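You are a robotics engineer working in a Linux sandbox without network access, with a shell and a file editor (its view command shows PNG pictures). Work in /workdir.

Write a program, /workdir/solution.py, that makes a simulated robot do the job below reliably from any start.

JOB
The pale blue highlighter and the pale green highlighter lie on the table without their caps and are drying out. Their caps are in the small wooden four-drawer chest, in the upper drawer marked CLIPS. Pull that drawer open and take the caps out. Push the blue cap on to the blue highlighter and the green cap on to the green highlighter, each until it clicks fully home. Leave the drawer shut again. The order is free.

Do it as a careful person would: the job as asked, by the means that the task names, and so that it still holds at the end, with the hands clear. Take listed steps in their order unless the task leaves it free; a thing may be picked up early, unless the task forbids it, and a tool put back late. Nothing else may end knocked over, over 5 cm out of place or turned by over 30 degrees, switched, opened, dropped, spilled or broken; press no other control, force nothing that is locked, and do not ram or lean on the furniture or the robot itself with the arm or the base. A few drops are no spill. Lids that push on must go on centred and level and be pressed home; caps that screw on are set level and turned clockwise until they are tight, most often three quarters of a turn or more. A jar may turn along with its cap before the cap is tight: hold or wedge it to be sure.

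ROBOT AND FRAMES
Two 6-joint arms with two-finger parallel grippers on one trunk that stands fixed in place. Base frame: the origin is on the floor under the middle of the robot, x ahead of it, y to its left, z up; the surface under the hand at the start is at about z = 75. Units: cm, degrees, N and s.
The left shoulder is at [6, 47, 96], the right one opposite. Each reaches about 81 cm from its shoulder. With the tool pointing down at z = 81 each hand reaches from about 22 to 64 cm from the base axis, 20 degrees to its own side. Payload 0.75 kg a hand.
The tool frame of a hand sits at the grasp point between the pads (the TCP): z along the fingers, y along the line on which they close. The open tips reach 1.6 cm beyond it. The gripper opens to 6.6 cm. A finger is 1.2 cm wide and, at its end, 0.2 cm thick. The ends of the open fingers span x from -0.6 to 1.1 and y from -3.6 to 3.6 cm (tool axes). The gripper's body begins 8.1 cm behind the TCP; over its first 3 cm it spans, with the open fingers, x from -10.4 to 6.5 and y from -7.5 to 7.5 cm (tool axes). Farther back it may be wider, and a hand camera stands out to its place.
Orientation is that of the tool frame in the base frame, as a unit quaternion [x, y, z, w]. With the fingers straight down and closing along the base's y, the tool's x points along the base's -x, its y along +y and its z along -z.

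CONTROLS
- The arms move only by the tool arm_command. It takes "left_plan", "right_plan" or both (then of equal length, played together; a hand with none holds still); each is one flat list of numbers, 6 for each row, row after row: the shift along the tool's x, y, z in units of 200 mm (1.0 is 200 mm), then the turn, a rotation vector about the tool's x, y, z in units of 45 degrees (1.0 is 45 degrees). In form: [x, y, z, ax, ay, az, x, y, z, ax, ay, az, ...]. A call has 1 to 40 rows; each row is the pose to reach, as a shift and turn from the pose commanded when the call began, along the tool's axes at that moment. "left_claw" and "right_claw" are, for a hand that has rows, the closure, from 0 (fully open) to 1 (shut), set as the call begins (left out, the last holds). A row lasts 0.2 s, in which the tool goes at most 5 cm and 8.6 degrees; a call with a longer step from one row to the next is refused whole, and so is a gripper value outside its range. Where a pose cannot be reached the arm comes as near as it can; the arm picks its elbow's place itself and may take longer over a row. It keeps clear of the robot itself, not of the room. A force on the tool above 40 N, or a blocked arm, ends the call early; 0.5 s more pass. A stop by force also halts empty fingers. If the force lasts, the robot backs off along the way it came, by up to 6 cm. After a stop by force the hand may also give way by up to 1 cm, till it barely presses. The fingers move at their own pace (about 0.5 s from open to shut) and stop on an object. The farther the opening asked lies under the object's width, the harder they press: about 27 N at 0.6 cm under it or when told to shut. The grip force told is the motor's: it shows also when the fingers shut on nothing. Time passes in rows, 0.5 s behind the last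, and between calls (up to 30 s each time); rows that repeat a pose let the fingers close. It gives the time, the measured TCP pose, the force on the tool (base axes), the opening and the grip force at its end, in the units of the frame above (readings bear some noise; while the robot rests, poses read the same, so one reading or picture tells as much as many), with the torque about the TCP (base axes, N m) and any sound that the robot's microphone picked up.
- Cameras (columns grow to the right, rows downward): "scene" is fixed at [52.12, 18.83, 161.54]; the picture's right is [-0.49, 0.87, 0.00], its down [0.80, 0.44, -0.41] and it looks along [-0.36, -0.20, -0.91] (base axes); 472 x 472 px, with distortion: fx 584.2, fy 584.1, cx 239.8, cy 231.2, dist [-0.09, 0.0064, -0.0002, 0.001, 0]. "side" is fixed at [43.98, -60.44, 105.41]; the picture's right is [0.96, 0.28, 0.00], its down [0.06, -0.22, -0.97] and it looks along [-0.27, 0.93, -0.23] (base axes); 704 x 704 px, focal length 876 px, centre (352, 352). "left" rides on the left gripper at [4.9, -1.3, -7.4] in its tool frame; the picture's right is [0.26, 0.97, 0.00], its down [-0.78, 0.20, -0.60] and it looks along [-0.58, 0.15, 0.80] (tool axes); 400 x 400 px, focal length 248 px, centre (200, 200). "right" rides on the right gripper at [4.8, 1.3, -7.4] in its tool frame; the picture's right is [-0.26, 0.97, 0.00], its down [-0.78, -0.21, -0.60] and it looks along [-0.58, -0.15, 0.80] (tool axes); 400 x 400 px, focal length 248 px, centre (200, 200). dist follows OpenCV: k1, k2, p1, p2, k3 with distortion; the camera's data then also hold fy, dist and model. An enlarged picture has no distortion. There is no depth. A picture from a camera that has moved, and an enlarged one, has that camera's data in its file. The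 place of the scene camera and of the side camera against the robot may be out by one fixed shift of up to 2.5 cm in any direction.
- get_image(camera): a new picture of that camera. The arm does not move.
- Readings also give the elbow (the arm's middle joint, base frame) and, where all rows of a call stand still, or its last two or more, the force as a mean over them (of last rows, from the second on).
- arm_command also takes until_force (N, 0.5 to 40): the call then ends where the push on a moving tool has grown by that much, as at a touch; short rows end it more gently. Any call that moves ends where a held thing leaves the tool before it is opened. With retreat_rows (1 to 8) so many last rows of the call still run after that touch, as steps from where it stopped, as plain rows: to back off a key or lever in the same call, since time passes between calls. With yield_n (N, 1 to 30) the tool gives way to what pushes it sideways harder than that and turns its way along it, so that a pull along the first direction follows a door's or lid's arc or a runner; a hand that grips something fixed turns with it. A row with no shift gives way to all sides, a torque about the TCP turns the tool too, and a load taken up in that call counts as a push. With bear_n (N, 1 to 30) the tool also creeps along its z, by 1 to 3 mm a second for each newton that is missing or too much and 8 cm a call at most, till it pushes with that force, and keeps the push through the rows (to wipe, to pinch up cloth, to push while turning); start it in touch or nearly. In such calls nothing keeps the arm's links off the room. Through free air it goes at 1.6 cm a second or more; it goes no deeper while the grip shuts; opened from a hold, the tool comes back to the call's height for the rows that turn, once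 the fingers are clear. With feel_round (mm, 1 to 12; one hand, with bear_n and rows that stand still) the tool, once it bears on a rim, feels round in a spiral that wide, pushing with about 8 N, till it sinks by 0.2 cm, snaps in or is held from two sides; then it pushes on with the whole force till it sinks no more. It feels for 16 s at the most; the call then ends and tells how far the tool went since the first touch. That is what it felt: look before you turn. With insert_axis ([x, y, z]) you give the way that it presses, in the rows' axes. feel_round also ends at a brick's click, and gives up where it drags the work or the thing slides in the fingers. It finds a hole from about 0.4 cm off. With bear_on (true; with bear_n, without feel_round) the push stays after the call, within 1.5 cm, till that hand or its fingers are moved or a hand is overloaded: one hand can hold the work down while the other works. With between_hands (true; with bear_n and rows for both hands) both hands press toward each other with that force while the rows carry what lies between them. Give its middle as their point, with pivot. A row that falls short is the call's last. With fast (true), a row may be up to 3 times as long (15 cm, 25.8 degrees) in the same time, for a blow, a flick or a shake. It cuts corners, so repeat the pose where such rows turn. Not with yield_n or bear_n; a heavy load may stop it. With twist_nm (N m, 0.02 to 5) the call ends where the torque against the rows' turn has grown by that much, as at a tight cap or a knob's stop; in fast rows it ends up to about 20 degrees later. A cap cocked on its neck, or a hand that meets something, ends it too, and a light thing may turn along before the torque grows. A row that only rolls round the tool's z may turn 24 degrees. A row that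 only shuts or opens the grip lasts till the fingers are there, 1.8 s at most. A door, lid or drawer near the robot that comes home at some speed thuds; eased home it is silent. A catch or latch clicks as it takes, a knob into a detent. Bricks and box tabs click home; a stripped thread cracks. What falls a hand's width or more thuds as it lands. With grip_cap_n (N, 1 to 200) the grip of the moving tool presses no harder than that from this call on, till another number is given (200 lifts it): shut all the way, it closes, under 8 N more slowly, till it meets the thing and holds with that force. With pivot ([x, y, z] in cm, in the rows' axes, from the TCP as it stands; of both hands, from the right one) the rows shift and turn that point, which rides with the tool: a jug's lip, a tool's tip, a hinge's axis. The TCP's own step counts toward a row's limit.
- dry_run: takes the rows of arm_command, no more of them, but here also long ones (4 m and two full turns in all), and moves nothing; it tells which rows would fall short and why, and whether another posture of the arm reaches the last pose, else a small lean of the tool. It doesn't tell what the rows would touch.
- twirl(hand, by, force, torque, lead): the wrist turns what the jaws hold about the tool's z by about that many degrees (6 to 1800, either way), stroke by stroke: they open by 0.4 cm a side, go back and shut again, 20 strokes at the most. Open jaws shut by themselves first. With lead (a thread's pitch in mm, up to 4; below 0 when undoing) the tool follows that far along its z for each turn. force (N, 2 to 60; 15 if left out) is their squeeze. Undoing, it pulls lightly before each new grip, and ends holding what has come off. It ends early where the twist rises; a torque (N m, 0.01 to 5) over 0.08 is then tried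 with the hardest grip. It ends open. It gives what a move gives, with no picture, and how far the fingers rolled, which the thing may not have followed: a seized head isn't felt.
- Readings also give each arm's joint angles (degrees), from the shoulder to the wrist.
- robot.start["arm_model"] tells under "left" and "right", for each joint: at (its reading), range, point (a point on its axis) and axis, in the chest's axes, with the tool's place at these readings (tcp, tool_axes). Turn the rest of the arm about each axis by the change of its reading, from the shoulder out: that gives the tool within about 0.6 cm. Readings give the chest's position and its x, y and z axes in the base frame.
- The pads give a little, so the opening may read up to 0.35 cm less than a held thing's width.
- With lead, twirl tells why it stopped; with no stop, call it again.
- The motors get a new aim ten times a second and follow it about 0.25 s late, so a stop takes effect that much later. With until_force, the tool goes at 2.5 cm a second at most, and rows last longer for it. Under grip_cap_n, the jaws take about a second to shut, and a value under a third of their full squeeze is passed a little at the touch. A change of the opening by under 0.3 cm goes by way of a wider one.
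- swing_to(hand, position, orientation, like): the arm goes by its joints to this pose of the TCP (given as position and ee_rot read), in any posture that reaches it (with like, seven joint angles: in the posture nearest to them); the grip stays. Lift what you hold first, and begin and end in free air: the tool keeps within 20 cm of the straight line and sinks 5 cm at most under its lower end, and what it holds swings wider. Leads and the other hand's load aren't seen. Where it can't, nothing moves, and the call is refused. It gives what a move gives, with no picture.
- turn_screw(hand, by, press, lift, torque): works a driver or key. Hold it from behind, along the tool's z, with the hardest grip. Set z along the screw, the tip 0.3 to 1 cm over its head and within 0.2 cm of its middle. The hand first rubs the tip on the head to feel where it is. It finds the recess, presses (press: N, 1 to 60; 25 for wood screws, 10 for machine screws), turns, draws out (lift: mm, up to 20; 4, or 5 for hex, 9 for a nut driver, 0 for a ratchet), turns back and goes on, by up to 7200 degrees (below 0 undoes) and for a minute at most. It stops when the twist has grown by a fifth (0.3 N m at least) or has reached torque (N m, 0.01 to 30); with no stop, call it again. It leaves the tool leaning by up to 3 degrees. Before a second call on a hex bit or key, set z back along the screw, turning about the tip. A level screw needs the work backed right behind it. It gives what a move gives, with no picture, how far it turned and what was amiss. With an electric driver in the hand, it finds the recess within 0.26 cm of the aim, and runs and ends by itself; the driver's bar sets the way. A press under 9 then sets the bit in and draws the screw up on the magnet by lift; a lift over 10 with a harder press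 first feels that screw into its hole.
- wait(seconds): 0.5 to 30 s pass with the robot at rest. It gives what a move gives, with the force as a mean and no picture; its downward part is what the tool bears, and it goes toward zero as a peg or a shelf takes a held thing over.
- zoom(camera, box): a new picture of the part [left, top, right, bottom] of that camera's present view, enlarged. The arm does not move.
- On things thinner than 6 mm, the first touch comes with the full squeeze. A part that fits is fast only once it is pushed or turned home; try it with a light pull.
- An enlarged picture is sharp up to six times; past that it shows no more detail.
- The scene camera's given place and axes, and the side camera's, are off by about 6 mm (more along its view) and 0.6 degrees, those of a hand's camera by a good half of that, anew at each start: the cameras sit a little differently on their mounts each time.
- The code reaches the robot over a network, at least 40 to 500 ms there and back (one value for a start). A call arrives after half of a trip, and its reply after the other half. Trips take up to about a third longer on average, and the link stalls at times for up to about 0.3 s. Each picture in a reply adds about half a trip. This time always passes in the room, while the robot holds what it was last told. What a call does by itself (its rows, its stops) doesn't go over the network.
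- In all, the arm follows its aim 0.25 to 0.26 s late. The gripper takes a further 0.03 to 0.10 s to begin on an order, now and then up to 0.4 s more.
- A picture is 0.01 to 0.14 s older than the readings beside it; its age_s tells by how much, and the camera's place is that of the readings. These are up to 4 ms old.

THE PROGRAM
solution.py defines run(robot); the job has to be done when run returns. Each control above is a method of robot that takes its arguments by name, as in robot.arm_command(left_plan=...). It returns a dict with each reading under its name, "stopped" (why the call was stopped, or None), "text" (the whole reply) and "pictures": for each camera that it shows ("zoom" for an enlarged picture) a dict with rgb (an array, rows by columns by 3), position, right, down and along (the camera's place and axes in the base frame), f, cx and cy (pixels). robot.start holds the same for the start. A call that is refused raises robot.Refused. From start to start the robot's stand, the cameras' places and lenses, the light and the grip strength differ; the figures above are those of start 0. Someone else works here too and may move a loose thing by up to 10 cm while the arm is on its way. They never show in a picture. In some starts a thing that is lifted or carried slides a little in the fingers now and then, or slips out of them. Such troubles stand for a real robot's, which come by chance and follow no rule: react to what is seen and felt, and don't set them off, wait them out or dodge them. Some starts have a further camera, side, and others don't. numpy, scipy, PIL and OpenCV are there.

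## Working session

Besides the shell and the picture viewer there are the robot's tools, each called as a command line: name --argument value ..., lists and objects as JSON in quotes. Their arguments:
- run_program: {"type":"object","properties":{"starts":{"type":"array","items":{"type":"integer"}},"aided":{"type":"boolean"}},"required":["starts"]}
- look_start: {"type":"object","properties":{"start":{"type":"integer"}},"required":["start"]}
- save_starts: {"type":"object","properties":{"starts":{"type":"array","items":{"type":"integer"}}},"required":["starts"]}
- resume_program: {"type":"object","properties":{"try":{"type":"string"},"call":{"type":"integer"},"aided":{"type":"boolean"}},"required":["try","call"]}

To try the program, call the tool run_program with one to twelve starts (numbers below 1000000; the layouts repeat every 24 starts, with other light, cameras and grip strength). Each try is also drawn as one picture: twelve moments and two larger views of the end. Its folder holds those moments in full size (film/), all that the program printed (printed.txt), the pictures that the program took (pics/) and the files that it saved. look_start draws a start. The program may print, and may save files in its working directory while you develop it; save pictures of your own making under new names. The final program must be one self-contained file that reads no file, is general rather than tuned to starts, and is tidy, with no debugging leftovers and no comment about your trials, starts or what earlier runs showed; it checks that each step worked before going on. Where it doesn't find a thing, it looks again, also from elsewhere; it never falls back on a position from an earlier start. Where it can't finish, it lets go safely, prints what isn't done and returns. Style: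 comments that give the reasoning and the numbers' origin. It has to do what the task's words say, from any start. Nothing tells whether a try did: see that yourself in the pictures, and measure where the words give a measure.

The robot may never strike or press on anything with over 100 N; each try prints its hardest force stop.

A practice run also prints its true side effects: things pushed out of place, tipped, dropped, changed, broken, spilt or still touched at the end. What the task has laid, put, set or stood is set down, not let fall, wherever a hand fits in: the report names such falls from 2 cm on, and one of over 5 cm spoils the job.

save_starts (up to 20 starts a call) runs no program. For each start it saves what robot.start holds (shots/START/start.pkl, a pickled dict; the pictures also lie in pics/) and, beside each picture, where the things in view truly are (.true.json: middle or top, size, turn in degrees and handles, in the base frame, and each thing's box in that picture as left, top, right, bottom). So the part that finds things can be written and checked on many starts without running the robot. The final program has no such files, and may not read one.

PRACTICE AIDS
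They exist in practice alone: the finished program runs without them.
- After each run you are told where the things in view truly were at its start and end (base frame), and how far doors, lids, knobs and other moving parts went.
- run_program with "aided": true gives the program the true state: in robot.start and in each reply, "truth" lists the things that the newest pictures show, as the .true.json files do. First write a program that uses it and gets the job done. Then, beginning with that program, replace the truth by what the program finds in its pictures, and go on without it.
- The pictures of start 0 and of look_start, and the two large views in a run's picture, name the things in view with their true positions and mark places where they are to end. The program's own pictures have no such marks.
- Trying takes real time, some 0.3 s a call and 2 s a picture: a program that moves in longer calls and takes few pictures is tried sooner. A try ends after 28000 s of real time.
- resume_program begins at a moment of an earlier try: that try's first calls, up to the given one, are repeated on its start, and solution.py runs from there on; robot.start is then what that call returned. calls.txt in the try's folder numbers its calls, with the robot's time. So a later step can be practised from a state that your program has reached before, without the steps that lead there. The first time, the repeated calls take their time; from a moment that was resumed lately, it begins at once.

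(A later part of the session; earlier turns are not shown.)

```bash
cd /workdir/dev; cat p5_plan.py; sed -n 1,330p p6_task.py
```

```text
# ---------------------------------------------------------------- room for the hands

BODY = box((-10.4, 6.5), (-7.5, 7.5), (-11.1, -8.1))  # the gripper's body, as the robot's data give it
CAMERA = box((3, 7), (-3, 3), (-9.4, -5.6))
WRIST = box((-4.5, 4.5), (-4.5, 4.5), (-26, -11))
STAND = pose(), box((-50, 17.5), (-100, 100), (0, 85))  # the plate that bears the arms, with 1.5 cm added for their error


def hand_points(opening):
    """Points all over a hand, in the tool frame; close together on the fingers, which go into tight places."""
    points = [box(*np.linspace(part.min(0), part.max(0), count).T) for part, count in ((BODY, 6), (CAMERA, 3), (WRIST, 4))]
    for part in fingers(opening):
        for solid in part:
            levels = solid.reshape(-1, 4, 3)
            rings = np.concatenate([np.linspace(a, b, 8) for a, b in zip(levels, levels[1:])])
            points += [rings.reshape(-1, 3), (rings[:, 1] + rings[:, 3]) / 2]
    return np.vstack(points)


def room(tools, points, obstacles):
    """The least distance of points that ride with any of these poses from obstacles, given as (frame, box)."""
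    points, least = np.vstack([carry(tool, points) for tool in tools]), np.inf
    for frame, solid in obstacles:
        local = carry(inverse(frame), points)
        beyond = np.maximum(solid.min(0) - local, local - solid.max(0))
        least = min(least, (np.linalg.norm(np.maximum(beyond, 0), axis=1) + np.minimum(beyond.max(1), 0)).min())
    return least


def hand_boxes(tool):
    return [(tool, part) for part in (BODY, CAMERA, WRIST, box((-2.2, 2.2), (-3.5, 3.5), (-8.1, -2.5)), box((-1, 1.5), (-2, 2), (-2.5, 1.6)))]


def furniture(chest, column, out):
    """The chest with its lower knobs and what stands on it, and its drawer."""
    drawer = chest @ pose((-out, column, 0))
    return ([(chest, part) for part in (CHEST, box((-2, 0), (-7, 7), (2.5, 4)), box((2, 15), (-12.5, 12.5), (0, 17.5)),
                                        box((4.3, 15), (-12.5, 12.5), (0, 21)))]
            + [(drawer, part) for part in (FRONT, box((-2, 0), (-0.75, 0.75), (9.7, 11.3)), box((0, 12), (-5.5, 5.5), (7.4, 7.6)),
                                           box((0, 12), (-5.5, -5.1), (7.8, 13.5)), box((0, 12), (5.1, 5.5), (7.8, 13.5)))])


def table(height):
    return pose(), box((-100, 200), (-200, 200), (0, height))


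def tips_at(point, axes):
    return pose(point - axes @ TIP, axes)


def vantage(arm, target, distance, axes):
    """The pose from which the camera sees the target at that distance, just over the gap between the fingers."""
    camera = arm.mount[:3, 3]
    return pose(target - axes @ (camera + distance * unit(TIP + X - camera)), axes)


def upright(frame):
    return abs(frame[2, 2]) > 0.7


def spread_over(shape):
    return box(*np.linspace(np.vstack(shape).min(0), np.vstack(shape).max(0), 5).T)


def grips(thing, for_joining, side):
    """Ways to take a thing, each as the hand's pose, the width between the pads, and how good it is in itself."""
    frame = thing.frame
    if upright(frame):
        for spin, lean, roll in box(range(0, 360, 90), (20, 15, 25), (0, -6, 6, -10, 10, -14, 14, -18, 18)):
            axes = frame[:3, :3] @ turn(X * 180 * (frame[2, 2] > 0)) @ turn(Z * spin)
            # Held a little off its middle, a cap close to a wall leaves the fingers more room. So does a roll, but
            # then the pads swing the cap's foot over the floor as they shut.
            tool = tips_at(thing.middle + 0.15 * axes[:, 0], axes @ turn(X * roll) @ turn(-Y * lean))
            yield tool, THIN if spin % 180 else WIDE, 0.2 * tool[1, 0] - 0.2 * (spin % 180 > 0) - 0.02 * abs(roll) - 0.004 * abs(lean - 20)
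        return
    # For the joining, the end that is to meet the other hand goes to the camera's side of the fingers, where it can
    # be seen, and the hand leans away from it, so that the two cameras stay apart.
    middle, short = middle_of(thing.shape)[2], thing.shape is CAP
    if not for_joining:
        spots, spins, leans = middle + np.array([0] if short else [0, -3.2, 3]), (0, 180) + (90, 270) * short, (0, 15, -15, 30, -30)
    elif side == "left":
        spots, spins, leans = (2.4,), (180,), (31,)
    else:
        spots, spins, leans = (0.7 if short else -1.6,), (0,), (30, 20)
    for (spin, lean, roll), spot in product(box(spins, leans, (0, -10, 10, -20, 20) + (-30, 30) * (not for_joining)), spots):
        axes = turn(Z * (heading(frame[:3, 2]) + spin)) @ turn(X * roll) @ turn(-Y * lean) @ np.diag([1.0, -1.0, -1.0])
        worth = -0.01 * abs(roll) - 0.004 * abs(lean - leans[0]) - 0.3 * (spin % 180 > 0) - 0.05 * abs(spot - spots[0])
        yield tips_at(carry(frame, Z * spot) - Z * 0.3, axes), CAP_LENGTH if spin % 180 == 90 else WIDE, worth


def way_up(tool):
    """The way on which a hand comes and leaves: leaning as it does itself, and so clear of a wall beyond its tips."""
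    across = unit(tool[:3, 0] * (1, 1, 0))
    return unit(Z - 0.7 * (tool[:3, 2] @ across) * across)


def squared(frame):
    """A thing's frame in the tool's, once the shut pads have centred it and turned its flats parallel to them."""
    normals = np.array([frame[:3, :3] @ turn(Z * facet)[:, 0] for facet in FACETS] + [frame[:3, 2]])
    across = normals[np.abs(normals[:, 1]).argmax()]
    across = across * np.sign(across[1])
    middle = carry(frame, Z * carry(inverse(frame), TIP)[2])
    return pose(middle * (1, 0, 1), turn(unit(np.cross(across, Y) + 1e-9) * angle(across, Y))) @ pose(-middle) @ frame


# ---------------------------------------------------------------- the job

COLOURS = ("blue", "green")
OPEN = TRAVEL - 0.7  # with the drawer out by less, the chest leaves no room for a finger behind the caps
END_GRIP = tips_at(Z * 2.3, turn(X * 180) @ turn(-Y * 20))  # on a cap, a centimetre short of the other hand's fingers


class Job:
    """The left hand works the drawer and holds the caps; the right hand holds the pens."""

    def __init__(self, robot):
        self.robot, self.team = robot, []
        self.team += [Arm(robot, side, self.team) for side in ("left", "right")]
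        self.left, self.right = self.team
        self.chest, self.column, self.out = None, -COLUMN, 0.0
        self.views = []  # poses of the left hand, newest first, each with where the chest was read from there
        self.divide = {"left": -0.07, "right": -0.07}  # the tint between green and blue, for each hand's camera
        self.held = {}  # for each hand that holds something: its shape, and its frame in the tool frame
        self.ready = set()  # the hands whose last grip was one for the joining
        self.origins = {}  # for each hand: how what it holds lay before
        self.bridge, self.twist = pose(), np.eye(3)
        self.colour = None  # the one being worked on
        self.homes = {}  # for each colour: where the pen is to lie in the end, with its cap ending where its nib did
        self.strays = {}  # for each colour whose cap has been disturbed: where on the table it was last, or None
        self.pens = {}  # for each colour whose pen is on the table: how it was last seen
        self.others = []  # what else was on the table at the last look
        self.capped = set()
        self.setbacks, self.chance = 0, np.random.default_rng(1)

    # ------------------------------------------------------------ getting about

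    def other(self, arm):
        return self.team[arm is self.left]

    def obstacles(self):
        return [STAND] + (furniture(self.chest, self.column, self.out) if self.chest is not None else [])

    @property
    def drawer(self):
        return self.chest @ pose((-self.out, self.column, 0))

    def on_table(self, x, y, height=0):
        return carry(self.chest, (x, y, 0)) * (1, 1, 0) + Z * (TABLE + height)

    def holding(self, arm):
        """The frame of what the hand holds, as that arm reads it."""
        return arm.tool @ self.held[arm][1]

    def whim(self):
        """A little chance for the choice among near equals, so that what has failed is not just done over again."""
        return min(self.setbacks, 3) * self.chance.random()

    def check_hands(self):
        lost = [arm for arm in self.held if arm.opening < 0.7]
        for arm in lost:
            if self.held.pop(arm)[0] is CAP:
                x, y, _ = carry(inverse(self.drawer), arm.tool[:3, 3])
                self.strays[self.colour] = None if x > -1 and abs(y) < 7 else arm.tool[:3, 3] * (1, 1, 0) + Z * TABLE
        if lost:
            raise Trouble(f"it slipped out of the {lost[0].side} hand")

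    def travel(self, arm, goal, opening=None):
        """Goes to the goal, over the top if the straight way passes anything more closely than its ends do."""
        points = hand_points(max(arm.opening, opening or 0))
        if arm in self.held:
            points = np.vstack([points, carry(self.held[arm][1], np.vstack(self.held[arm][0]))])
        if self.chest is not None and room([goal], points, hand_boxes(self.other(arm).tool)) < 0:
            self.park(self.other(arm))
        obstacles = self.obstacles() + [table(TABLE)] + hand_boxes(self.other(arm).tool)
        needed = min(3.0, room([arm.tool, goal], points, obstacles) - 0.3)
        ways = []
        for height in min(arm.tool[2, 3], goal[2, 3]) + np.array([0, 4, 8, 12, 16, 20]):
            stops = [arm.tool] + [moved(end, Z * (height - end[2, 3])) if end[2, 3] < height else end for end in (arm.tool, goal)] + [goal]
            legs = arm.legs(stops[1:])
            if legs:
                free = room(sum(legs, []), points, obstacles)
                # Turning far, the hand's body swings wide; so the way across must then be well clear.
                swing = room(legs[1], points, self.obstacles()) if np.linalg.norm(difference(goal, arm.tool)[3:]) > 40 else np.inf
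                ways.append((min(free - needed, swing - 3), free, stops))
                if ways[-1][0] > 0:
                    break
        _, free, stops = max(ways, key=lambda way: way[0], default=(0, -np.inf, None))
        dbg("   travel", arm.side, round(needed, 1), [round(way[1], 1) for way in ways])
        if free < min(needed, 0):
            arm.move(arm.tool @ pose(-Z * 5))  # there may be one from farther back
            raise Trouble(f"there is no free way for the {arm.side} arm")
        for stop in [stop for before, stop in zip(stops, stops[1:]) if stop is not before]:
            stopped = arm.move(stop, 2.5, opening, True)["stopped"]
            self.check_hands()
            if stopped:
                raise Trouble(f"the {arm.side} arm was stopped on its way")
            opening = None

    def park(self, arm):
        """Takes the arm off the part of the table where the pens lie, if it is there."""
        sides = carry(inverse(self.chest) @ arm.tool, np.vstack([BODY, WRIST]))[:, 1]
        if sides.min() < -18 if arm is self.left else sides.max() > -37:
            x, y, z = (-8, -3, 24) if arm is self.left else (-4, -50, 18)
            self.travel(arm, pose(self.on_table(x, y, z), hand_axes(-90, 0)))

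    def calibrate(self, arm, places):
        """Learns the camera's place on the hand. The dark fingers need something lighter behind them for that."""
        views = []
        for place in places:
            self.travel(arm, place, 3.0)
            arm.grip(3.0)
            views.append((arm.look(), arm.opening))
            arm.grip(arm.FULL)
            views.append((arm.look(), arm.opening))
            if arm.learn_mount(views):
                return
        raise Trouble(f"the {arm.side} camera does not show its fingers clearly")

    # ------------------------------------------------------------ the drawer

    def see_chest(self, play=0.02):
        """Updates the chest's place from a new picture, and tells whether it was near where it was expected."""
        picture, tool = self.left.look(), self.left.tool
        _, chest = min(self.views, key=lambda view: np.linalg.norm(difference(view[0], tool) / (1, 1, 1, 5, 5, 5)) // 3, default=(None, self.chest))
        fit = best_of(chest_fits(picture, chest, self.column, self.out, play), 0.9)
        dbg("chest", difference(fit.frames[-1], pose()), round(fit.out, 2), round(fit.overall, 2))
        if fit.overall > 0.7:
            self.chest, self.out = fit.frames[-1], fit.out
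            self.views.insert(0, (tool, self.chest))
        return fit.overall > 0.7

    def lose_chest(self):
        self.left.move(self.left.tool @ pose(-Z * 4))
        self.views = []
        raise Trouble("the chest is not where it was")

    def spot(self, place):
        """Looks for the chest from that place, and tells whether it shows."""
        self.travel(self.left, place, self.left.FULL)
        chest = spot_chest(self.left.look())
        if chest is not None:
            self.chest, self.views = chest, []
        return chest is not None

    def look_from_above(self, play, lean, distance=22):
        """Brings the left camera over the open drawer, and tells whether the chest shows from there."""
        axes = turn(Z * heading(self.chest[:3, 0])) @ turn(-Y * lean) @ hand_axes(-90, 0)
        self.travel(self.left, vantage(self.left, carry(self.drawer, (6, 0, 11)), distance, axes), self.left.FULL)
        return self.see_chest(play)

    def find_chest(self):
        # An open drawer spoils the pattern of the front; but then the chest is known, and cannot have gone far.
        if self.out > 1 and any(self.look_from_above(2.0, *view) for view in ((10, 26), (25, 28), (0, 30))):
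            return
        for x, y, yaw in ((24, 16, 0), (24, 2, -10), (24, 32, 15), (34, 16, 0), (26, 6, -35)):
            if (self.spot(pose((x, y, 105), hand_axes(yaw, 28)))
                    and self.spot(pose(self.on_table(-12.6, -1, 27), hand_axes(heading(self.chest[:3, 0]), 32)))
                    and self.see_chest(2.0 if self.out > 1 else 0.02)):
                if self.out > 1:  # its label was read before it was opened
                    return
                labels = [self.chest @ pose((0, column, LABEL_Z)) for column in (-COLUMN, COLUMN)]
                likeness = [word_likeness(self.left.look(carry(label, LABEL * 1.4)), label, "CLIPS") for label in labels]
                dbg("CLIPS", np.array(likeness))
                if max(likeness) > max(min(likeness) + 0.1, 0.55):
                    self.column = (-COLUMN, COLUMN)[np.argmax(likeness)]
                    return
            self.views = []
        raise Trouble("no chest with an upper drawer marked CLIPS was found")

    def slide_drawer(self, goal):
        """Takes the knob, slides the drawer till it is out by so much, and lets go."""
        left = self.left

        def at_knob(back):  # leaning, so that the fingers, which widen toward the hand, stay off the drawer's front
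            return self.drawer @ tips_at((-1.25, 0, KNOB_Z - 0.6), hand_axes(0, 30)) @ pose(-Z * back)

        self.put_back(left)
        if not self.views:
            self.find_chest()
        if self.right.tool[1, 3] > self.on_table(0, -20)[1]:
            self.park(self.right)
        self.travel(left, at_knob(9), 4.5)
        for back, play in ((5, 0.5), (2, 0.1), (0, 0.02)):
            if not self.see_chest(play):
                self.lose_chest()
            left.move(at_knob(back), 1.0)
        if self.see_chest() and np.linalg.norm((at_knob(0) - left.tool)[:3, 3]) > 0.2:
            left.move(at_knob(0))
        left.grip(0)
        if not 0.8 < left.opening < 1.8:  # the knob's head is 1.5 across, and the pads give
            left.grip(4.5)
            left.move(at_knob(9))
            raise Trouble("the fingers missed the knob")
        way, begin = -unit(self.chest[:3, 0] * (1, 1, 0)), left.tool
        near, beyond = (goal, goal) if goal else (1.0, -0.4)  # it is eased home; the soft arm gives way by 0.4 cm
        if goal or self.out > near:
            left.move(moved(begin, way * (near - self.out)), 0.6)  # 3 cm a second leaves the caps standing
        left.push(way * (beyond - self.out - (left.tool - begin)[:3, 3] @ way), 0.2 if goal else 0.08)
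        self.out = float(np.clip(self.out + (left.tool - begin)[:3, 3] @ way, 0, TRAVEL))
        dbg("slid", difference(left.tool, begin), left.opening)
        if not goal:
            left.push(way * 0.3)  # or the opening fingers would scrape along the front
        left.grip(4.5)
        left.move(left.tool @ pose(-Z * 7))
        if not self.see_chest(play=1.0) or abs(self.out - goal) > (1.0 if goal else 0.3):
            raise Trouble("the drawer has not gone all the way")

    def open_drawer(self):
        if not self.views:
            self.find_chest()
        if self.out < OPEN:
            self.slide_drawer(TRAVEL)

    # ------------------------------------------------------------ finding pens and caps

    def sort(self, arm, things):
        """Names things of one kind by their colours. Two side by side set the divide, whatever the camera's cast."""
        things = sorted((thing for thing in things if np.isfinite(thing.tint)), key=lambda thing: -thing.seen * thing.share ** 4)[:2]
        if len(things) == 2 and min(thing.share for thing in things) > 0.7 and abs(things[0].tint - things[1].tint) > 0.08:
            self.divide[arm.side] = (things[0].tint + things[1].tint) / 2
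        return {COLOURS[int(thing.tint < self.divide[arm.side])]: thing for thing in reversed(things)}

    def look_in_drawer(self, lean):
        left = self.left
        for _ in range(2):  # a hand may have pushed it in a little
            self.open_drawer()
            if not self.look_from_above(0.6, lean):
                self.lose_chest()
            if self.out > OPEN:
                break
        caps = in_drawer(left.look(carry(self.drawer, TRAY)), self.drawer)
        for cap in caps: show(cap.fit, "cap"); dbg("cap", carry(inverse(self.drawer), cap.middle), cap.frame[:3, 2], round(cap.share, 2), round(cap.tint, 2))
        return left, caps

    def looker(self, place):
        return self.left if carry(inverse(self.chest), place)[1] > -14 else self.right

    def overlook(self, arm, place):
        """A pose from which the camera looks down on the place as steeply as the arm's reach allows; or None."""
        poses = (vantage(arm, place, 33, hand_axes(-90, lean)) for lean in (-25, -10, 5))
        return next(filter(arm.reaches, poses), None)

    def survey(self, arm, place):
        """Finds what lies on the table round that place."""
        overlook, self.others = self.overlook(arm, place), []
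        if overlook is None:
            return
        self.park(self.other(arm))
        self.travel(arm, overlook, None if arm in self.held else arm.FULL)
        load = [carry(self.holding(arm), solid) for solid in self.held[arm][0]] if arm in self.held else []
        self.others = on_table(arm.look().without(load))
        for pen in self.others: show(pen.fit, "pen"); dbg("table", arm.side, len(pen.shape), pen.shape is CAP, pen.middle, pen.frame[:3, 2], round(pen.share, 2), pen.seen, round(pen.tint, 2))
        self.pens.update(self.sort(arm, [thing for thing in self.others if thing.shape is not CAP and thing.share > 0.9]))

    def look_at_table(self, place):
        arm = self.looker(place)
        self.put_back(arm)
        if arm is self.left and self.out > 1:
            self.slide_drawer(0)  # it hides that part of the table
        self.survey(arm, place)
        return arm, self.others

    def examine(self, arm, cap):
        """The cap turned as an enlarged picture shows it, or None. Only its facets tell how it is turned and which
        end is which; its place is better known from what it rests on."""
        sight = CloseSight(arm.look(cap.middle + box(*[(-2.3, 2.3)] * 3)), CAP)
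        ways = box((0,), range(0, 180, 20), (0,)) if upright(cap.frame) else box((0, 180), FACETS, (0,))
        tried = []
        for flip, spin, _ in ways:
            axes = cap.frame[:3, :3] @ turn(X * flip) @ turn(Z * spin)
            guesses = [pose(cap.middle, turn(Z * yaw) @ axes) @ pose(-middle_of(CAP))
                       for yaw in ((-7, 0, 7) if upright(cap.frame) else range(-40, 41, 5))]
            guess = sight.sweep(guesses, toward(sight.picture, cap.middle), (0.35, 0.35, 1.5), (0.07, 0.07, 0.75))[0]
            tried.append(Seen(sight, guess, [1, 1, 1, 1.5, 1.5, 5], 0.15))
        # A fit that has moved far has taken a shadow for part of the cap. In doubt, it lies the way that is easy to take.
        best = max(tried, key=lambda thing: thing.share - 0.03 * np.linalg.norm(thing.middle - cap.middle) + 0.02 * thing.frame[1, 2])
        show(best.fit, "examine"); dbg("examine", best.middle - cap.middle, best.frame[:3, 2], round(heading((inverse(self.chest) @ best.frame)[:3, 0])), np.array([thing.share for thing in tried]))
        return Thing(CAP, moved(best.frame, cap.middle - best.middle), cap.tint) if best.share > (0.55 if cap.high else 0.7) else None

    def find(self, shape):
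        """The thing of that shape in the present colour, and what else lies near it."""
        # The first view takes in all the bare table beside the chest; the others show what the fingers hid, and beyond.
        places = [self.on_table(x, y) for x, y in ((-0.5, -23), (-8, -17), (-8, -30), (6, -26), (-3, -40), (-3, -54), (-9, -6), (-9, 6), (-9, 18))]
        last = self.strays.get(self.colour) if shape is CAP else carry(self.homes[self.colour], Z * -3) if shape is CAPPED else None
        if last is not None:  # the left hand has the poorer view, and must shut the drawer first
            places.sort(key=lambda place: np.linalg.norm(place - last) + 8 * (self.looker(place) is self.left))
        looks = [partial(self.look_at_table, place) for place in places]
        if shape is CAP:
            for lean in (24, 10):
                looks.insert(0 if last is None else 4, partial(self.look_in_drawer, lean))
        for look in looks:
            arm, things = look()
            # Many a small patch on the table nearly fits a cap; in the drawer there is nothing else.
            fitting = [thing for thing in things if thing.shape is shape and (thing.high or thing.share > (0.85 if shape is CAP else 0.8))]
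            found = self.sort(arm, fitting).get(self.colour)
            others, self.others = ([thing for thing in group if thing is not found] for group in (things, self.others))
            if found and shape is CAP:
                if not found.high:
                    self.strays[self.colour] = found.middle
                found = self.examine(arm, found)
            if found:
                return found, others
        raise Trouble(f"the {self.colour} {'cap' if shape is CAP else 'highlighter'} was not found")

    # ------------------------------------------------------------ taking up and setting down

    def choose_grip(self, arm, thing, others, for_joining, bound_for=None):
        """The hand's pose in the thing's frame, and the opening, that leave the most room on the way down; or None."""
        obstacles = self.obstacles() + [other.bounds for other in others]
        obstacles.append(table(carry(thing.frame, np.vstack(thing.shape))[:, 2].min() - 0.65))  # the soft arm may brush it
        options = []
        for tool, width, worth in grips(thing, for_joining, arm.side):
            for opening in width + np.array([1.9, 1.4, 0.9]):
                free = room([moved(tool, way_up(tool) * up) for up in (0, 1.5, 3, 6)], hand_points(opening), obstacles)
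                if free > (0.05 if upright(thing.frame) else 0.25):  # what lies can be drawn to a better place
                    options.append((worth + min(free, 0.5) + 0.12 * (opening - width) + 0.05 * self.whim(), tool, width, opening))
                if free > 0.5:
                    break
        for _, tool, width, opening in sorted(options, key=lambda option: -option[0]):
            closing = np.vstack([hand_points(gap) for gap in np.arange(width, opening, 0.4)])  # no wall may be caught
            there = tool if bound_for is None else moved(tool, (bound_for - thing.frame)[:3, 3], Z * (heading(bound_for[:3, 2]) - heading(thing.frame[:3, 2])))
            # The chest's place comes from the left arm, and the two arms' readings differ by up to 3 cm.
            clear = arm is self.left or room([tool], spread_over([BODY]), furniture(self.chest, self.column, self.out)) > 3
            if (clear and room([tool], closing, obstacles) > 0 and arm.reaches(tool, 0.2) and arm.reaches(there, 0.2)
                    and arm.reaches(moved(tool, way_up(tool) * 9))):
                dbg("grip", arm.side, tool[:3, 0], tool[:3, 2], opening, round(room([tool], hand_points(opening), obstacles), 2))
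                return inverse(thing.frame) @ tool, opening
        return None

    def taking(self, thing, others):
        """The hand and the grip with which the thing can be taken for the joining; or None."""
        for arm in [self.left] * (thing.shape is CAP) + [self.right] * (not upright(thing.frame)):
            grip = self.choose_grip(arm, thing, others, True)
```

```bash
cd /workdir/dev; sed -n 331,620p p6_task.py
```

```text
            if grip:
                return arm, grip
        return None

    def fetch(self, shape):
        """Takes up a pen or a cap in the grip that the joining needs."""
        for _ in range(6):
            thing, others = self.find(shape)
            taking = self.taking(thing, others)
            if taking:
                break
            self.rearrange(thing, others)
        else:
            raise Trouble("it cannot be taken in the right grip")
        arm, grip = taking
        self.pick(arm, thing, others, *grip)
        if shape is PEN:
            self.homes.setdefault(self.colour, self.origins[arm] @ pose(Z * (NOSE - CAP_LENGTH)))
        self.see_held(arm, not upright(thing.frame))
        if (self.held[arm][1][0, 2] > 0) != (arm is self.right):
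            raise Trouble("it was taken up the wrong way round")
        self.ready.add(arm)

    def neighbours(self, thing):
        """What lies on the table besides that thing: what the last look showed, and pens that it may have missed."""
        return self.others + [pen for colour, pen in self.pens.items() if colour != self.colour or thing.shape is CAP]

    def is_free(self, place):
        """Whether a thing put there is clear of the others, which were seen from afar and may be misread by 3 cm."""
        return room([place.frame], spread_over(place.shape), [other.bounds for other in self.neighbours(place)]) > 3

    def free_places(self, arm, thing, grip):
        """Free places on the table to which the arm can bring the thing, turning it about the vertical only."""
        homes = [Thing(CAPPED, home) for colour, home in self.homes.items() if colour != self.colour or thing.shape is CAP]
        obstacles = self.obstacles() + [home.bounds for home in homes]
        height = thing.middle[2] - carry(thing.frame, np.vstack(thing.shape))[:, 2].min()
        # The table is bare to the right of the chest and before it, where its edge is 16 cm away.
        spots = box((-11, -8.5, -5, -2.5, 0, 3, 6, 9), range(-42, 22, 3), range(0, 360, 30))
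        spots = spots[(spots[:, 0] < -6) | (spots[:, 1] < -14)]
        turned = [0 if upright(thing.frame) else angle(turn(Z * yaw) @ thing.frame[:3, 2], Y) for yaw in spots[:, 2]]
        far = np.linalg.norm(spots[:, :2] - carry(inverse(self.chest), thing.middle)[:2], axis=1)
        for x, y, yaw in spots[np.argsort(0.3 * far + 0.03 * np.array(turned) + 0.2 * np.abs(spots[:, 0]))]:
            place = Thing(thing.shape, pose(self.on_table(x, y, height), turn(Z * yaw)) @ pose(-thing.middle) @ thing.frame)
            if (self.is_free(place) and room([place.frame], spread_over(thing.shape), obstacles) > 2.5
                    and room([place.frame @ grip], hand_points(4), obstacles) > 1 and arm.reaches(place.frame @ grip, 0.2)):
                yield place

    def rearrange(self, thing, others):
        """Moves a thing that has come to lie awkwardly to where it can be taken for the joining, with whichever hand can
        do so. If there is no such place within reach, it goes to any other, which may allow a better grip."""
        moves = []
        for helper in (self.right, self.left) if not thing.high else (self.left, self.right):
            grip = self.choose_grip(helper, thing, others, False)
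            moves += [(helper, grip, place) for place in islice(self.free_places(helper, thing, grip[0]), 150)] if grip else []
        move = next((move for move in moves if self.taking(move[2], self.neighbours(thing))), None)
        if not move and self.out > 1 and not thing.high:
            return self.slide_drawer(0)
        if not moves:
            return self.draw_out(thing, others)
        helper, grip, place = move or moves[self.chance.integers(len(moves))]
        dbg("station", helper.side, carry(inverse(self.chest), place.middle), place.frame[:3, 2], bool(move), len(moves))
        self.pick(helper, thing, others, *grip)
        self.put_down(helper, place.frame @ grip[0] @ self.held[helper][1])

    def track(self, arm, thing, slack, hidden):
        """The thing found anew within slack of where it was."""
        picture = arm.look(carry(thing.frame, np.vstack(thing.shape))[:, None] + box(*[(-slack - 0.5, slack + 0.5)] * 3)).without(hidden)
        sight = CloseSight(picture, CAP) if thing.shape is CAP else Sight(picture, thing.shape, brightness, 0.02)
        guess = sight.sweep(swung(thing, (-4, 0, 4)), toward(picture, thing.middle), [slack] * 3, (0.08, 0.08, 0.3))[0]
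        thing = Seen(sight, guess, [1, 1, 1, 2, 2, 4] if thing.shape is CAP else [1, 1, 1, 3, 3, 0.1], 0.3)
        show(thing.fit, "track"); dbg("track", thing.middle, round(thing.share, 2), thing.seen, round(thing.tint, 2))
        if thing.share < (0.55 if thing.shape is CAP else 0.8):
            raise Trouble("it is no longer where it was seen")
        return thing

    def misreading(self, arm, thing):
        """How far a thing on the table lies from where the arm read it from farther off: 6 degrees make 4 cm there."""
        sight = Sight(arm.look(), thing.shape, brightness, 0.02)
        shifts, axes, tried = grid((6, 6, 0), (0.25, 0.25, 1)), toward(sight.picture, thing.middle), []
        for shift in rivals(shifts, sight.scores(thing.frame, shifts @ axes.T, 0.5), 8):
            near = Thing(thing.shape, moved(thing.frame, axes @ shift))
            guess = sight.sweep(swung(near, range(-9, 10, 3)), toward(sight.picture, near.middle), (1.2, 1.2, 2), (0.12, 0.12, 0.5))[0]
            tried.append(Seen(sight, guess, [1, 1, 1, 5, 3, 3], 0.4))
        dbg("realign", [(found.middle - thing.middle, round(found.share, 2), found.seen, round(found.tint - thing.tint, 2)) for found in tried])
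        tried = [found for found in tried if found.share > 0.75 and abs(found.tint - thing.tint) < 0.15]  # the colours are 0.25 apart
        if not tried:
            raise Trouble("it no longer lies as it was seen")
        return max(tried, key=lambda found: found.seen * (found.share - 0.6)).middle - thing.middle

    def home_in(self, arm, thing, hidden, grip, opening, way, slack):
        """Brings the hand from that way to its grip on the thing, and returns the thing as last seen. Only the hand's
        place follows what is seen: turned, it would lose the room that was planned for it, and the pads square the thing."""
        first, point, axes = thing, carry(grip, TIP), (thing.frame @ grip)[:3, :3]

        def look(thing, slack):
            return self.track(arm, thing, slack, [solid + thing.middle - first.middle for solid in hidden])

        try:
            before = thing = look(thing, slack)
            # With its axes 6 degrees off, the hand strays by 1 mm for each cm. A share of what it strayed on one stage is
            # allowed for on the next, and it lines up at 2.5 cm, where the tips are about to pass a standing cap's top.
            for distance, tries, share in ((5, 1, 0), (2.5, 3, 0.5), (0, 3, 0.8)):
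                stray, before = share * (thing.middle - before.middle), thing
                for _ in range(tries):
                    tips = carry(thing.frame, point) + way * distance + stray
                    stopped = arm.move(tips_at(tips, axes), 1.0, opening)["stopped"]
                    self.check_hands()
                    if stopped or (carry(arm.tool, TIP) - tips) @ way > 0.8:
                        raise Trouble("something is in the fingers' way")
                    thing, stray = look(thing, 1.2 if distance > 3 else 0.6), 0
                    miss = carry(thing.frame, point) - carry(arm.tool, TIP)
                    dbg("   miss", miss, distance, miss + way * distance)
                    if np.linalg.norm(np.cross(miss, way) if distance else miss) < 0.22:
                        break
        except Trouble:
            arm.move(moved(arm.tool, way * 8))
            raise
        return thing

    def take_hold(self, arm, thing, opening, way):
        arm.grip(0)
        dbg("shut", arm.opening)
        if not 0.9 < arm.opening < (WIDE if opening < CAP_LENGTH else CAP_LENGTH) + 0.02:
            arm.grip(opening)
            arm.move(moved(arm.tool, way * 8))
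            raise Trouble("the fingers missed it")
        self.held[arm] = thing.shape, squared(inverse(arm.tool) @ thing.frame)

    def come_down(self, arm, thing, others, grip, opening):
        """Brings the empty hand to its grip on a thing that lies or stands, and returns the thing as last seen."""
        self.put_back(arm)
        self.ready.discard(arm)
        if not thing.high or arm is self.right:
            self.park(self.other(arm))
        way = way_up(thing.frame @ grip)
        self.travel(arm, moved(thing.frame @ grip, way * 9), max(opening, 4.5))
        if not thing.high:
            shift = self.misreading(arm, thing)
            thing, *others = (Thing(each.shape, moved(each.frame, shift)) for each in [thing] + others)
        return self.home_in(arm, thing, [carry(other.frame, other.shape[0]) for other in others], grip, opening, way, 2 if thing.high else 1.2)

    def pick(self, arm, thing, others, grip, opening):
        way = way_up(thing.frame @ grip)
        self.take_hold(arm, self.come_down(arm, thing, others, grip, opening), opening, way)
        self.origins[arm] = self.holding(arm)
        if thing.shape is not CAP:
            self.pens.pop(self.colour, None)
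        arm.move(moved(arm.tool, way * 7 if thing.high else Z * 3), 1.0)
        self.check_hands()

    def draw_out(self, thing, others):
        """Draws a thing out of a corner under the tips of the shut fingers, which need no room beside it."""
        arm, obstacles = self.looker(thing.middle), self.obstacles() + [other.bounds for other in others]
        shift = max((turn(Z * yaw) @ X * 3 for yaw in range(0, 360, 15)),
                    key=lambda shift: room([pose(thing.middle + Z * 4)], [shift], obstacles) + 0.1 * self.whim())
        axis = thing.frame[:3, 2] * (1, 1, 0)
        along = axis * (axis @ unit(shift))
        top = thing.middle + Z * (CAP_LENGTH if upright(thing.frame) else THIN) / 2
        options = []
        # Lengthwise it slides, and is taken by the nearer end; crosswise it rolls away under the tips, so these start behind.
        for (tool, _, worth), behind in product(grips(thing, False, arm.side), (0, 0.25, 0.5)):
            tool = tips_at(top + along - behind * (unit(shift) - along), tool[:3, :3])
            free = room([tool, moved(tool, shift), moved(tool, way_up(tool) * 3)], hand_points(0), obstacles)
            options += [(min(free, 0.4) + 0.2 * worth + 0.4 * behind, tool)] * int(free > 0)
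        for _, tool in sorted(options, key=lambda option: -option[0]):
            way = way_up(tool)
            if arm.reaches(tool, 0.2) and arm.reaches(moved(tool, way * 11)):
                dbg("draw", shift, carry(tool, TIP) - top, tool[:3, 2], tool[:3, 0])
                self.come_down(arm, thing, others, inverse(thing.frame) @ moved(tool, way * 2.5), 0)  # lower, they would hide it
                arm.move(moved(arm.tool, -way * 2.5), 0.5)
                arm.play([arm.aim] * 5 + line(arm.aim, moved(arm.aim, shift), 0.2, 1), bear_n=2)
                dbg("drawn", carry(arm.tool, TIP) - top)
                arm.push(way * 6)
                return arm.relax()
        raise Trouble("there is no room for the fingers")

    def put_down(self, arm, place):
        """Lowers what the hand holds at the place, given as the thing's own frame, till it rests, and lets go."""
        self.park(self.other(arm))
        self.travel(arm, moved(place @ inverse(self.held[arm][1]), Z * 3.5))
        self.see_held(arm)
        arm.move(moved(place @ inverse(self.held[arm][1]), Z * 2), 0.8)
        top = arm.tool[2, 3]
        for depth in np.arange(0.6, 5, 0.6):  # the arm gives 1 cm to 5 N, so the touch shows as a lag, and is light
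            before = arm.tool[2, 3]
            arm.push(-Z * 0.6, 0.3)
            self.check_hands()
            if depth > 1.5 and top - arm.tool[2, 3] < depth - 0.5 and before - arm.tool[2, 3] < 0.35:
                break
        dbg("put", depth, difference(self.holding(arm), place))
        arm.push(Z * 0.5)
        shape, _ = self.held.pop(arm)
        if shape is CAP:
            self.strays[self.colour] = place[:3, 3]
        else:
            self.pens[self.colour] = Thing(shape, place)
        arm.grip(arm.opening + 1.5)
        arm.move(moved(arm.tool, Z * 9))

    def put_back(self, arm):
        """Frees the hand: a pen goes where it lay, unless a cap has fallen there; a cap goes to a free place."""
        if arm in self.held:
            shape, frame = self.held[arm]
            place = Thing(shape, self.origins[arm])
            if shape is PEN and self.colour in self.strays:
                self.survey(arm, place.middle - Y * 12)  # so that the place shows beyond the nib
            if shape is CAP or not self.is_free(place):
                place = next(self.free_places(arm, place, inverse(frame)), place)
            self.put_down(arm, place.frame)

    def see_held(self, arm, fresh=False):
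        """Finds how the thing sits in the fingers now, and tells by how many degrees it has pivoted between the pads."""
        shape, frame = self.held[arm]
        picture = arm.look(carry(self.holding(arm), box((-2, 2), (-1.5, 1.5), (-4, CAP_LENGTH + 1))))
        self.check_hands()
        sight, starts = CloseSight(picture, shape), [frame]
        if fresh:  # on which facet it lay, and which end of a cap is which, show better from here than from afar
            starts += [squared(frame @ pose(axes=turn(Z * roll))) for roll in (45, 90, 135)]
            starts += [start @ end_for_end(CAP) for start in starts if shape is CAP]
        guesses = [(0, frame, self.holding(arm))]
        for start in starts:
            pivoted = [arm.tool @ pose(TIP, turn(Y * pitch)) @ pose(-TIP) @ start for pitch in range(-42, 43, 3)]
            guesses.append((0.03 if start is frame else 0.06, start, sight.sweep(pivoted, arm.tool[:3, :3], (1.3, 0.08, 1.3), (0.08, 0.08, 0.08))[0]))
        fits = [(doubt, start, Fit([sight], lambda x, guess=guess: [nudged(guess, x)], [0.3, 0.1, 0.3, 2, 5, 2], (6, 4, 3, 3)))
                for doubt, start, guess in guesses]
        _, start, fit = max(fits, key=lambda entry: entry[2].overall - entry[0])
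        show(fit, "held"); dbg("held", arm.side, difference(inverse(arm.tool) @ fit.frames[0], frame), np.array([entry[2].overall for entry in fits]), fit.seen)
        if fit.overall > 0.6:
            self.held[arm] = shape, inverse(arm.tool) @ fit.frames[0]
            self.origins[arm] = self.origins[arm] @ inverse(frame) @ start
        return angle(self.held[arm][1][:3, 2], frame[:3, 2])

    # ------------------------------------------------------------ bringing the hands together

    def plan_meeting(self, cap):
        """The frame for what the right hand holds, and the turn about it of a cap that sits so in the left hand.

        Both cameras are to look down on the joint, so that it shows lit and against the bare table; and it is to be
        as low, and as far from the table's edge, as room and reach allow.
        """
        pen = self.held[self.right][1]
        obstacles, points = self.obstacles() + [table(TABLE)], hand_points(WIDE)
        spins = [180 - heading(carry(inverse(frame), arm.mount[:3, 3] * (1, 0, 1))) for arm, frame in ((self.right, pen), (self.left, cap))]
        half_turns = round((spins[1] - spins[0]) / 180)  # the cap fits both ways round
        spin, twist = (sum(spins) - 180 * half_turns) / 2, turn(Z * 180 * half_turns)
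        options = []
        for x, y, height in box((-1, -4, -7, -10), (-22, -25, -28, -31), (11, 13, 15, 17, 20, 23)):
            place = self.on_table(x, y, height)
            for yaw, rise, _ in box((-20, -10, 0, 10), (5, 15, 25, 35), (0,)):
                frame = pose(place, turn(Z * (90 + yaw)) @ turn(Y * (90 - rise)) @ turn(Z * spin))
                tools = [frame @ inverse(pen)] + [frame @ pose(Z * gap, twist) @ inverse(cap) for gap in (2, 6)]
                views = [place - carry(tool, arm.mount[:3, 3]) for arm, tool in zip((self.right, self.left), tools)]
                behind = [place + view * height / max(-view[2], 1) for view in views]
                apart = min(4, room([pose()], behind, [other.bounds for other in self.others]))
                options.append((height - apart + 0.6 * abs(x + 2) + 0.05 * (abs(yaw) + abs(rise - 20)) + 2 * self.whim(), frame, tools))
        for _, frame, (right, *lefts) in sorted(options, key=lambda option: option[0]):
            if (room(lefts + [right], points, obstacles) > 2.5 and room(lefts, points, hand_boxes(right)) > 0
                    and self.right.reaches(right, 0.5) and self.left.reaches(lefts[0], 1) and self.left.reaches(lefts[1], 0.5)):
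                dbg("meet", carry(inverse(self.chest), frame[:3, 3]), frame[:3, 2])
                return frame, twist
        raise Trouble("the hands cannot be brought together")

    def meet(self):
        """Brings the left hand to 7 cm before what the right hand holds: with its cap, or open and ready to take one."""
        left, right = self.team
        for _ in range(3):  # what slides on the way spoils the plan
            cap, opening = (self.held[left][1], None) if left in self.held else (inverse(END_GRIP), 3.4)
            frame, self.twist = self.plan_meeting(cap)
            if room([left.tool], hand_points(left.opening), hand_boxes(frame @ inverse(self.held[right][1]))) < 3:
                self.park(left)
            self.travel(right, frame @ inverse(self.held[right][1]))
            self.travel(left, moved(self.holding(right) @ pose(Z * 7, self.twist), Z * 4) @ inverse(cap), opening)
            if max(self.see_held(arm) for arm in self.team if arm in self.held) < 6:
                break
        self.greet()

    def fingers_of(self, arm, bridge):
        return [carry(bridge @ arm.tool, solid) for part in fingers(arm.opening) for solid in part]

    def greet(self):
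        """Finds what the right hand holds in the left camera, and so the bridge: what turns the right arm's readings
        into the left's. It is seen nearly end on, so the fingers round it help to tell how far off it is."""
        left, right = self.team
        shape, frame = self.held[right][0], self.holding(right)
        picture = left.look(carry(frame, box((-4, 4), (-4, 4), (-6, NOSE + 2))))
        if left in self.held:
            picture = picture.without([carry(self.holding(left), CAP[0])])
        ends, roots = ([carry(inverse(self.held[right][1]), solid) for solid in part] for part in fingers(right.opening))
        sight = CloseSight(picture, shape + ends)
        shifts, axes = grid((4, 4, 3), (0.2, 0.2, 1.5)), toward(picture, frame[:3, 3])
```

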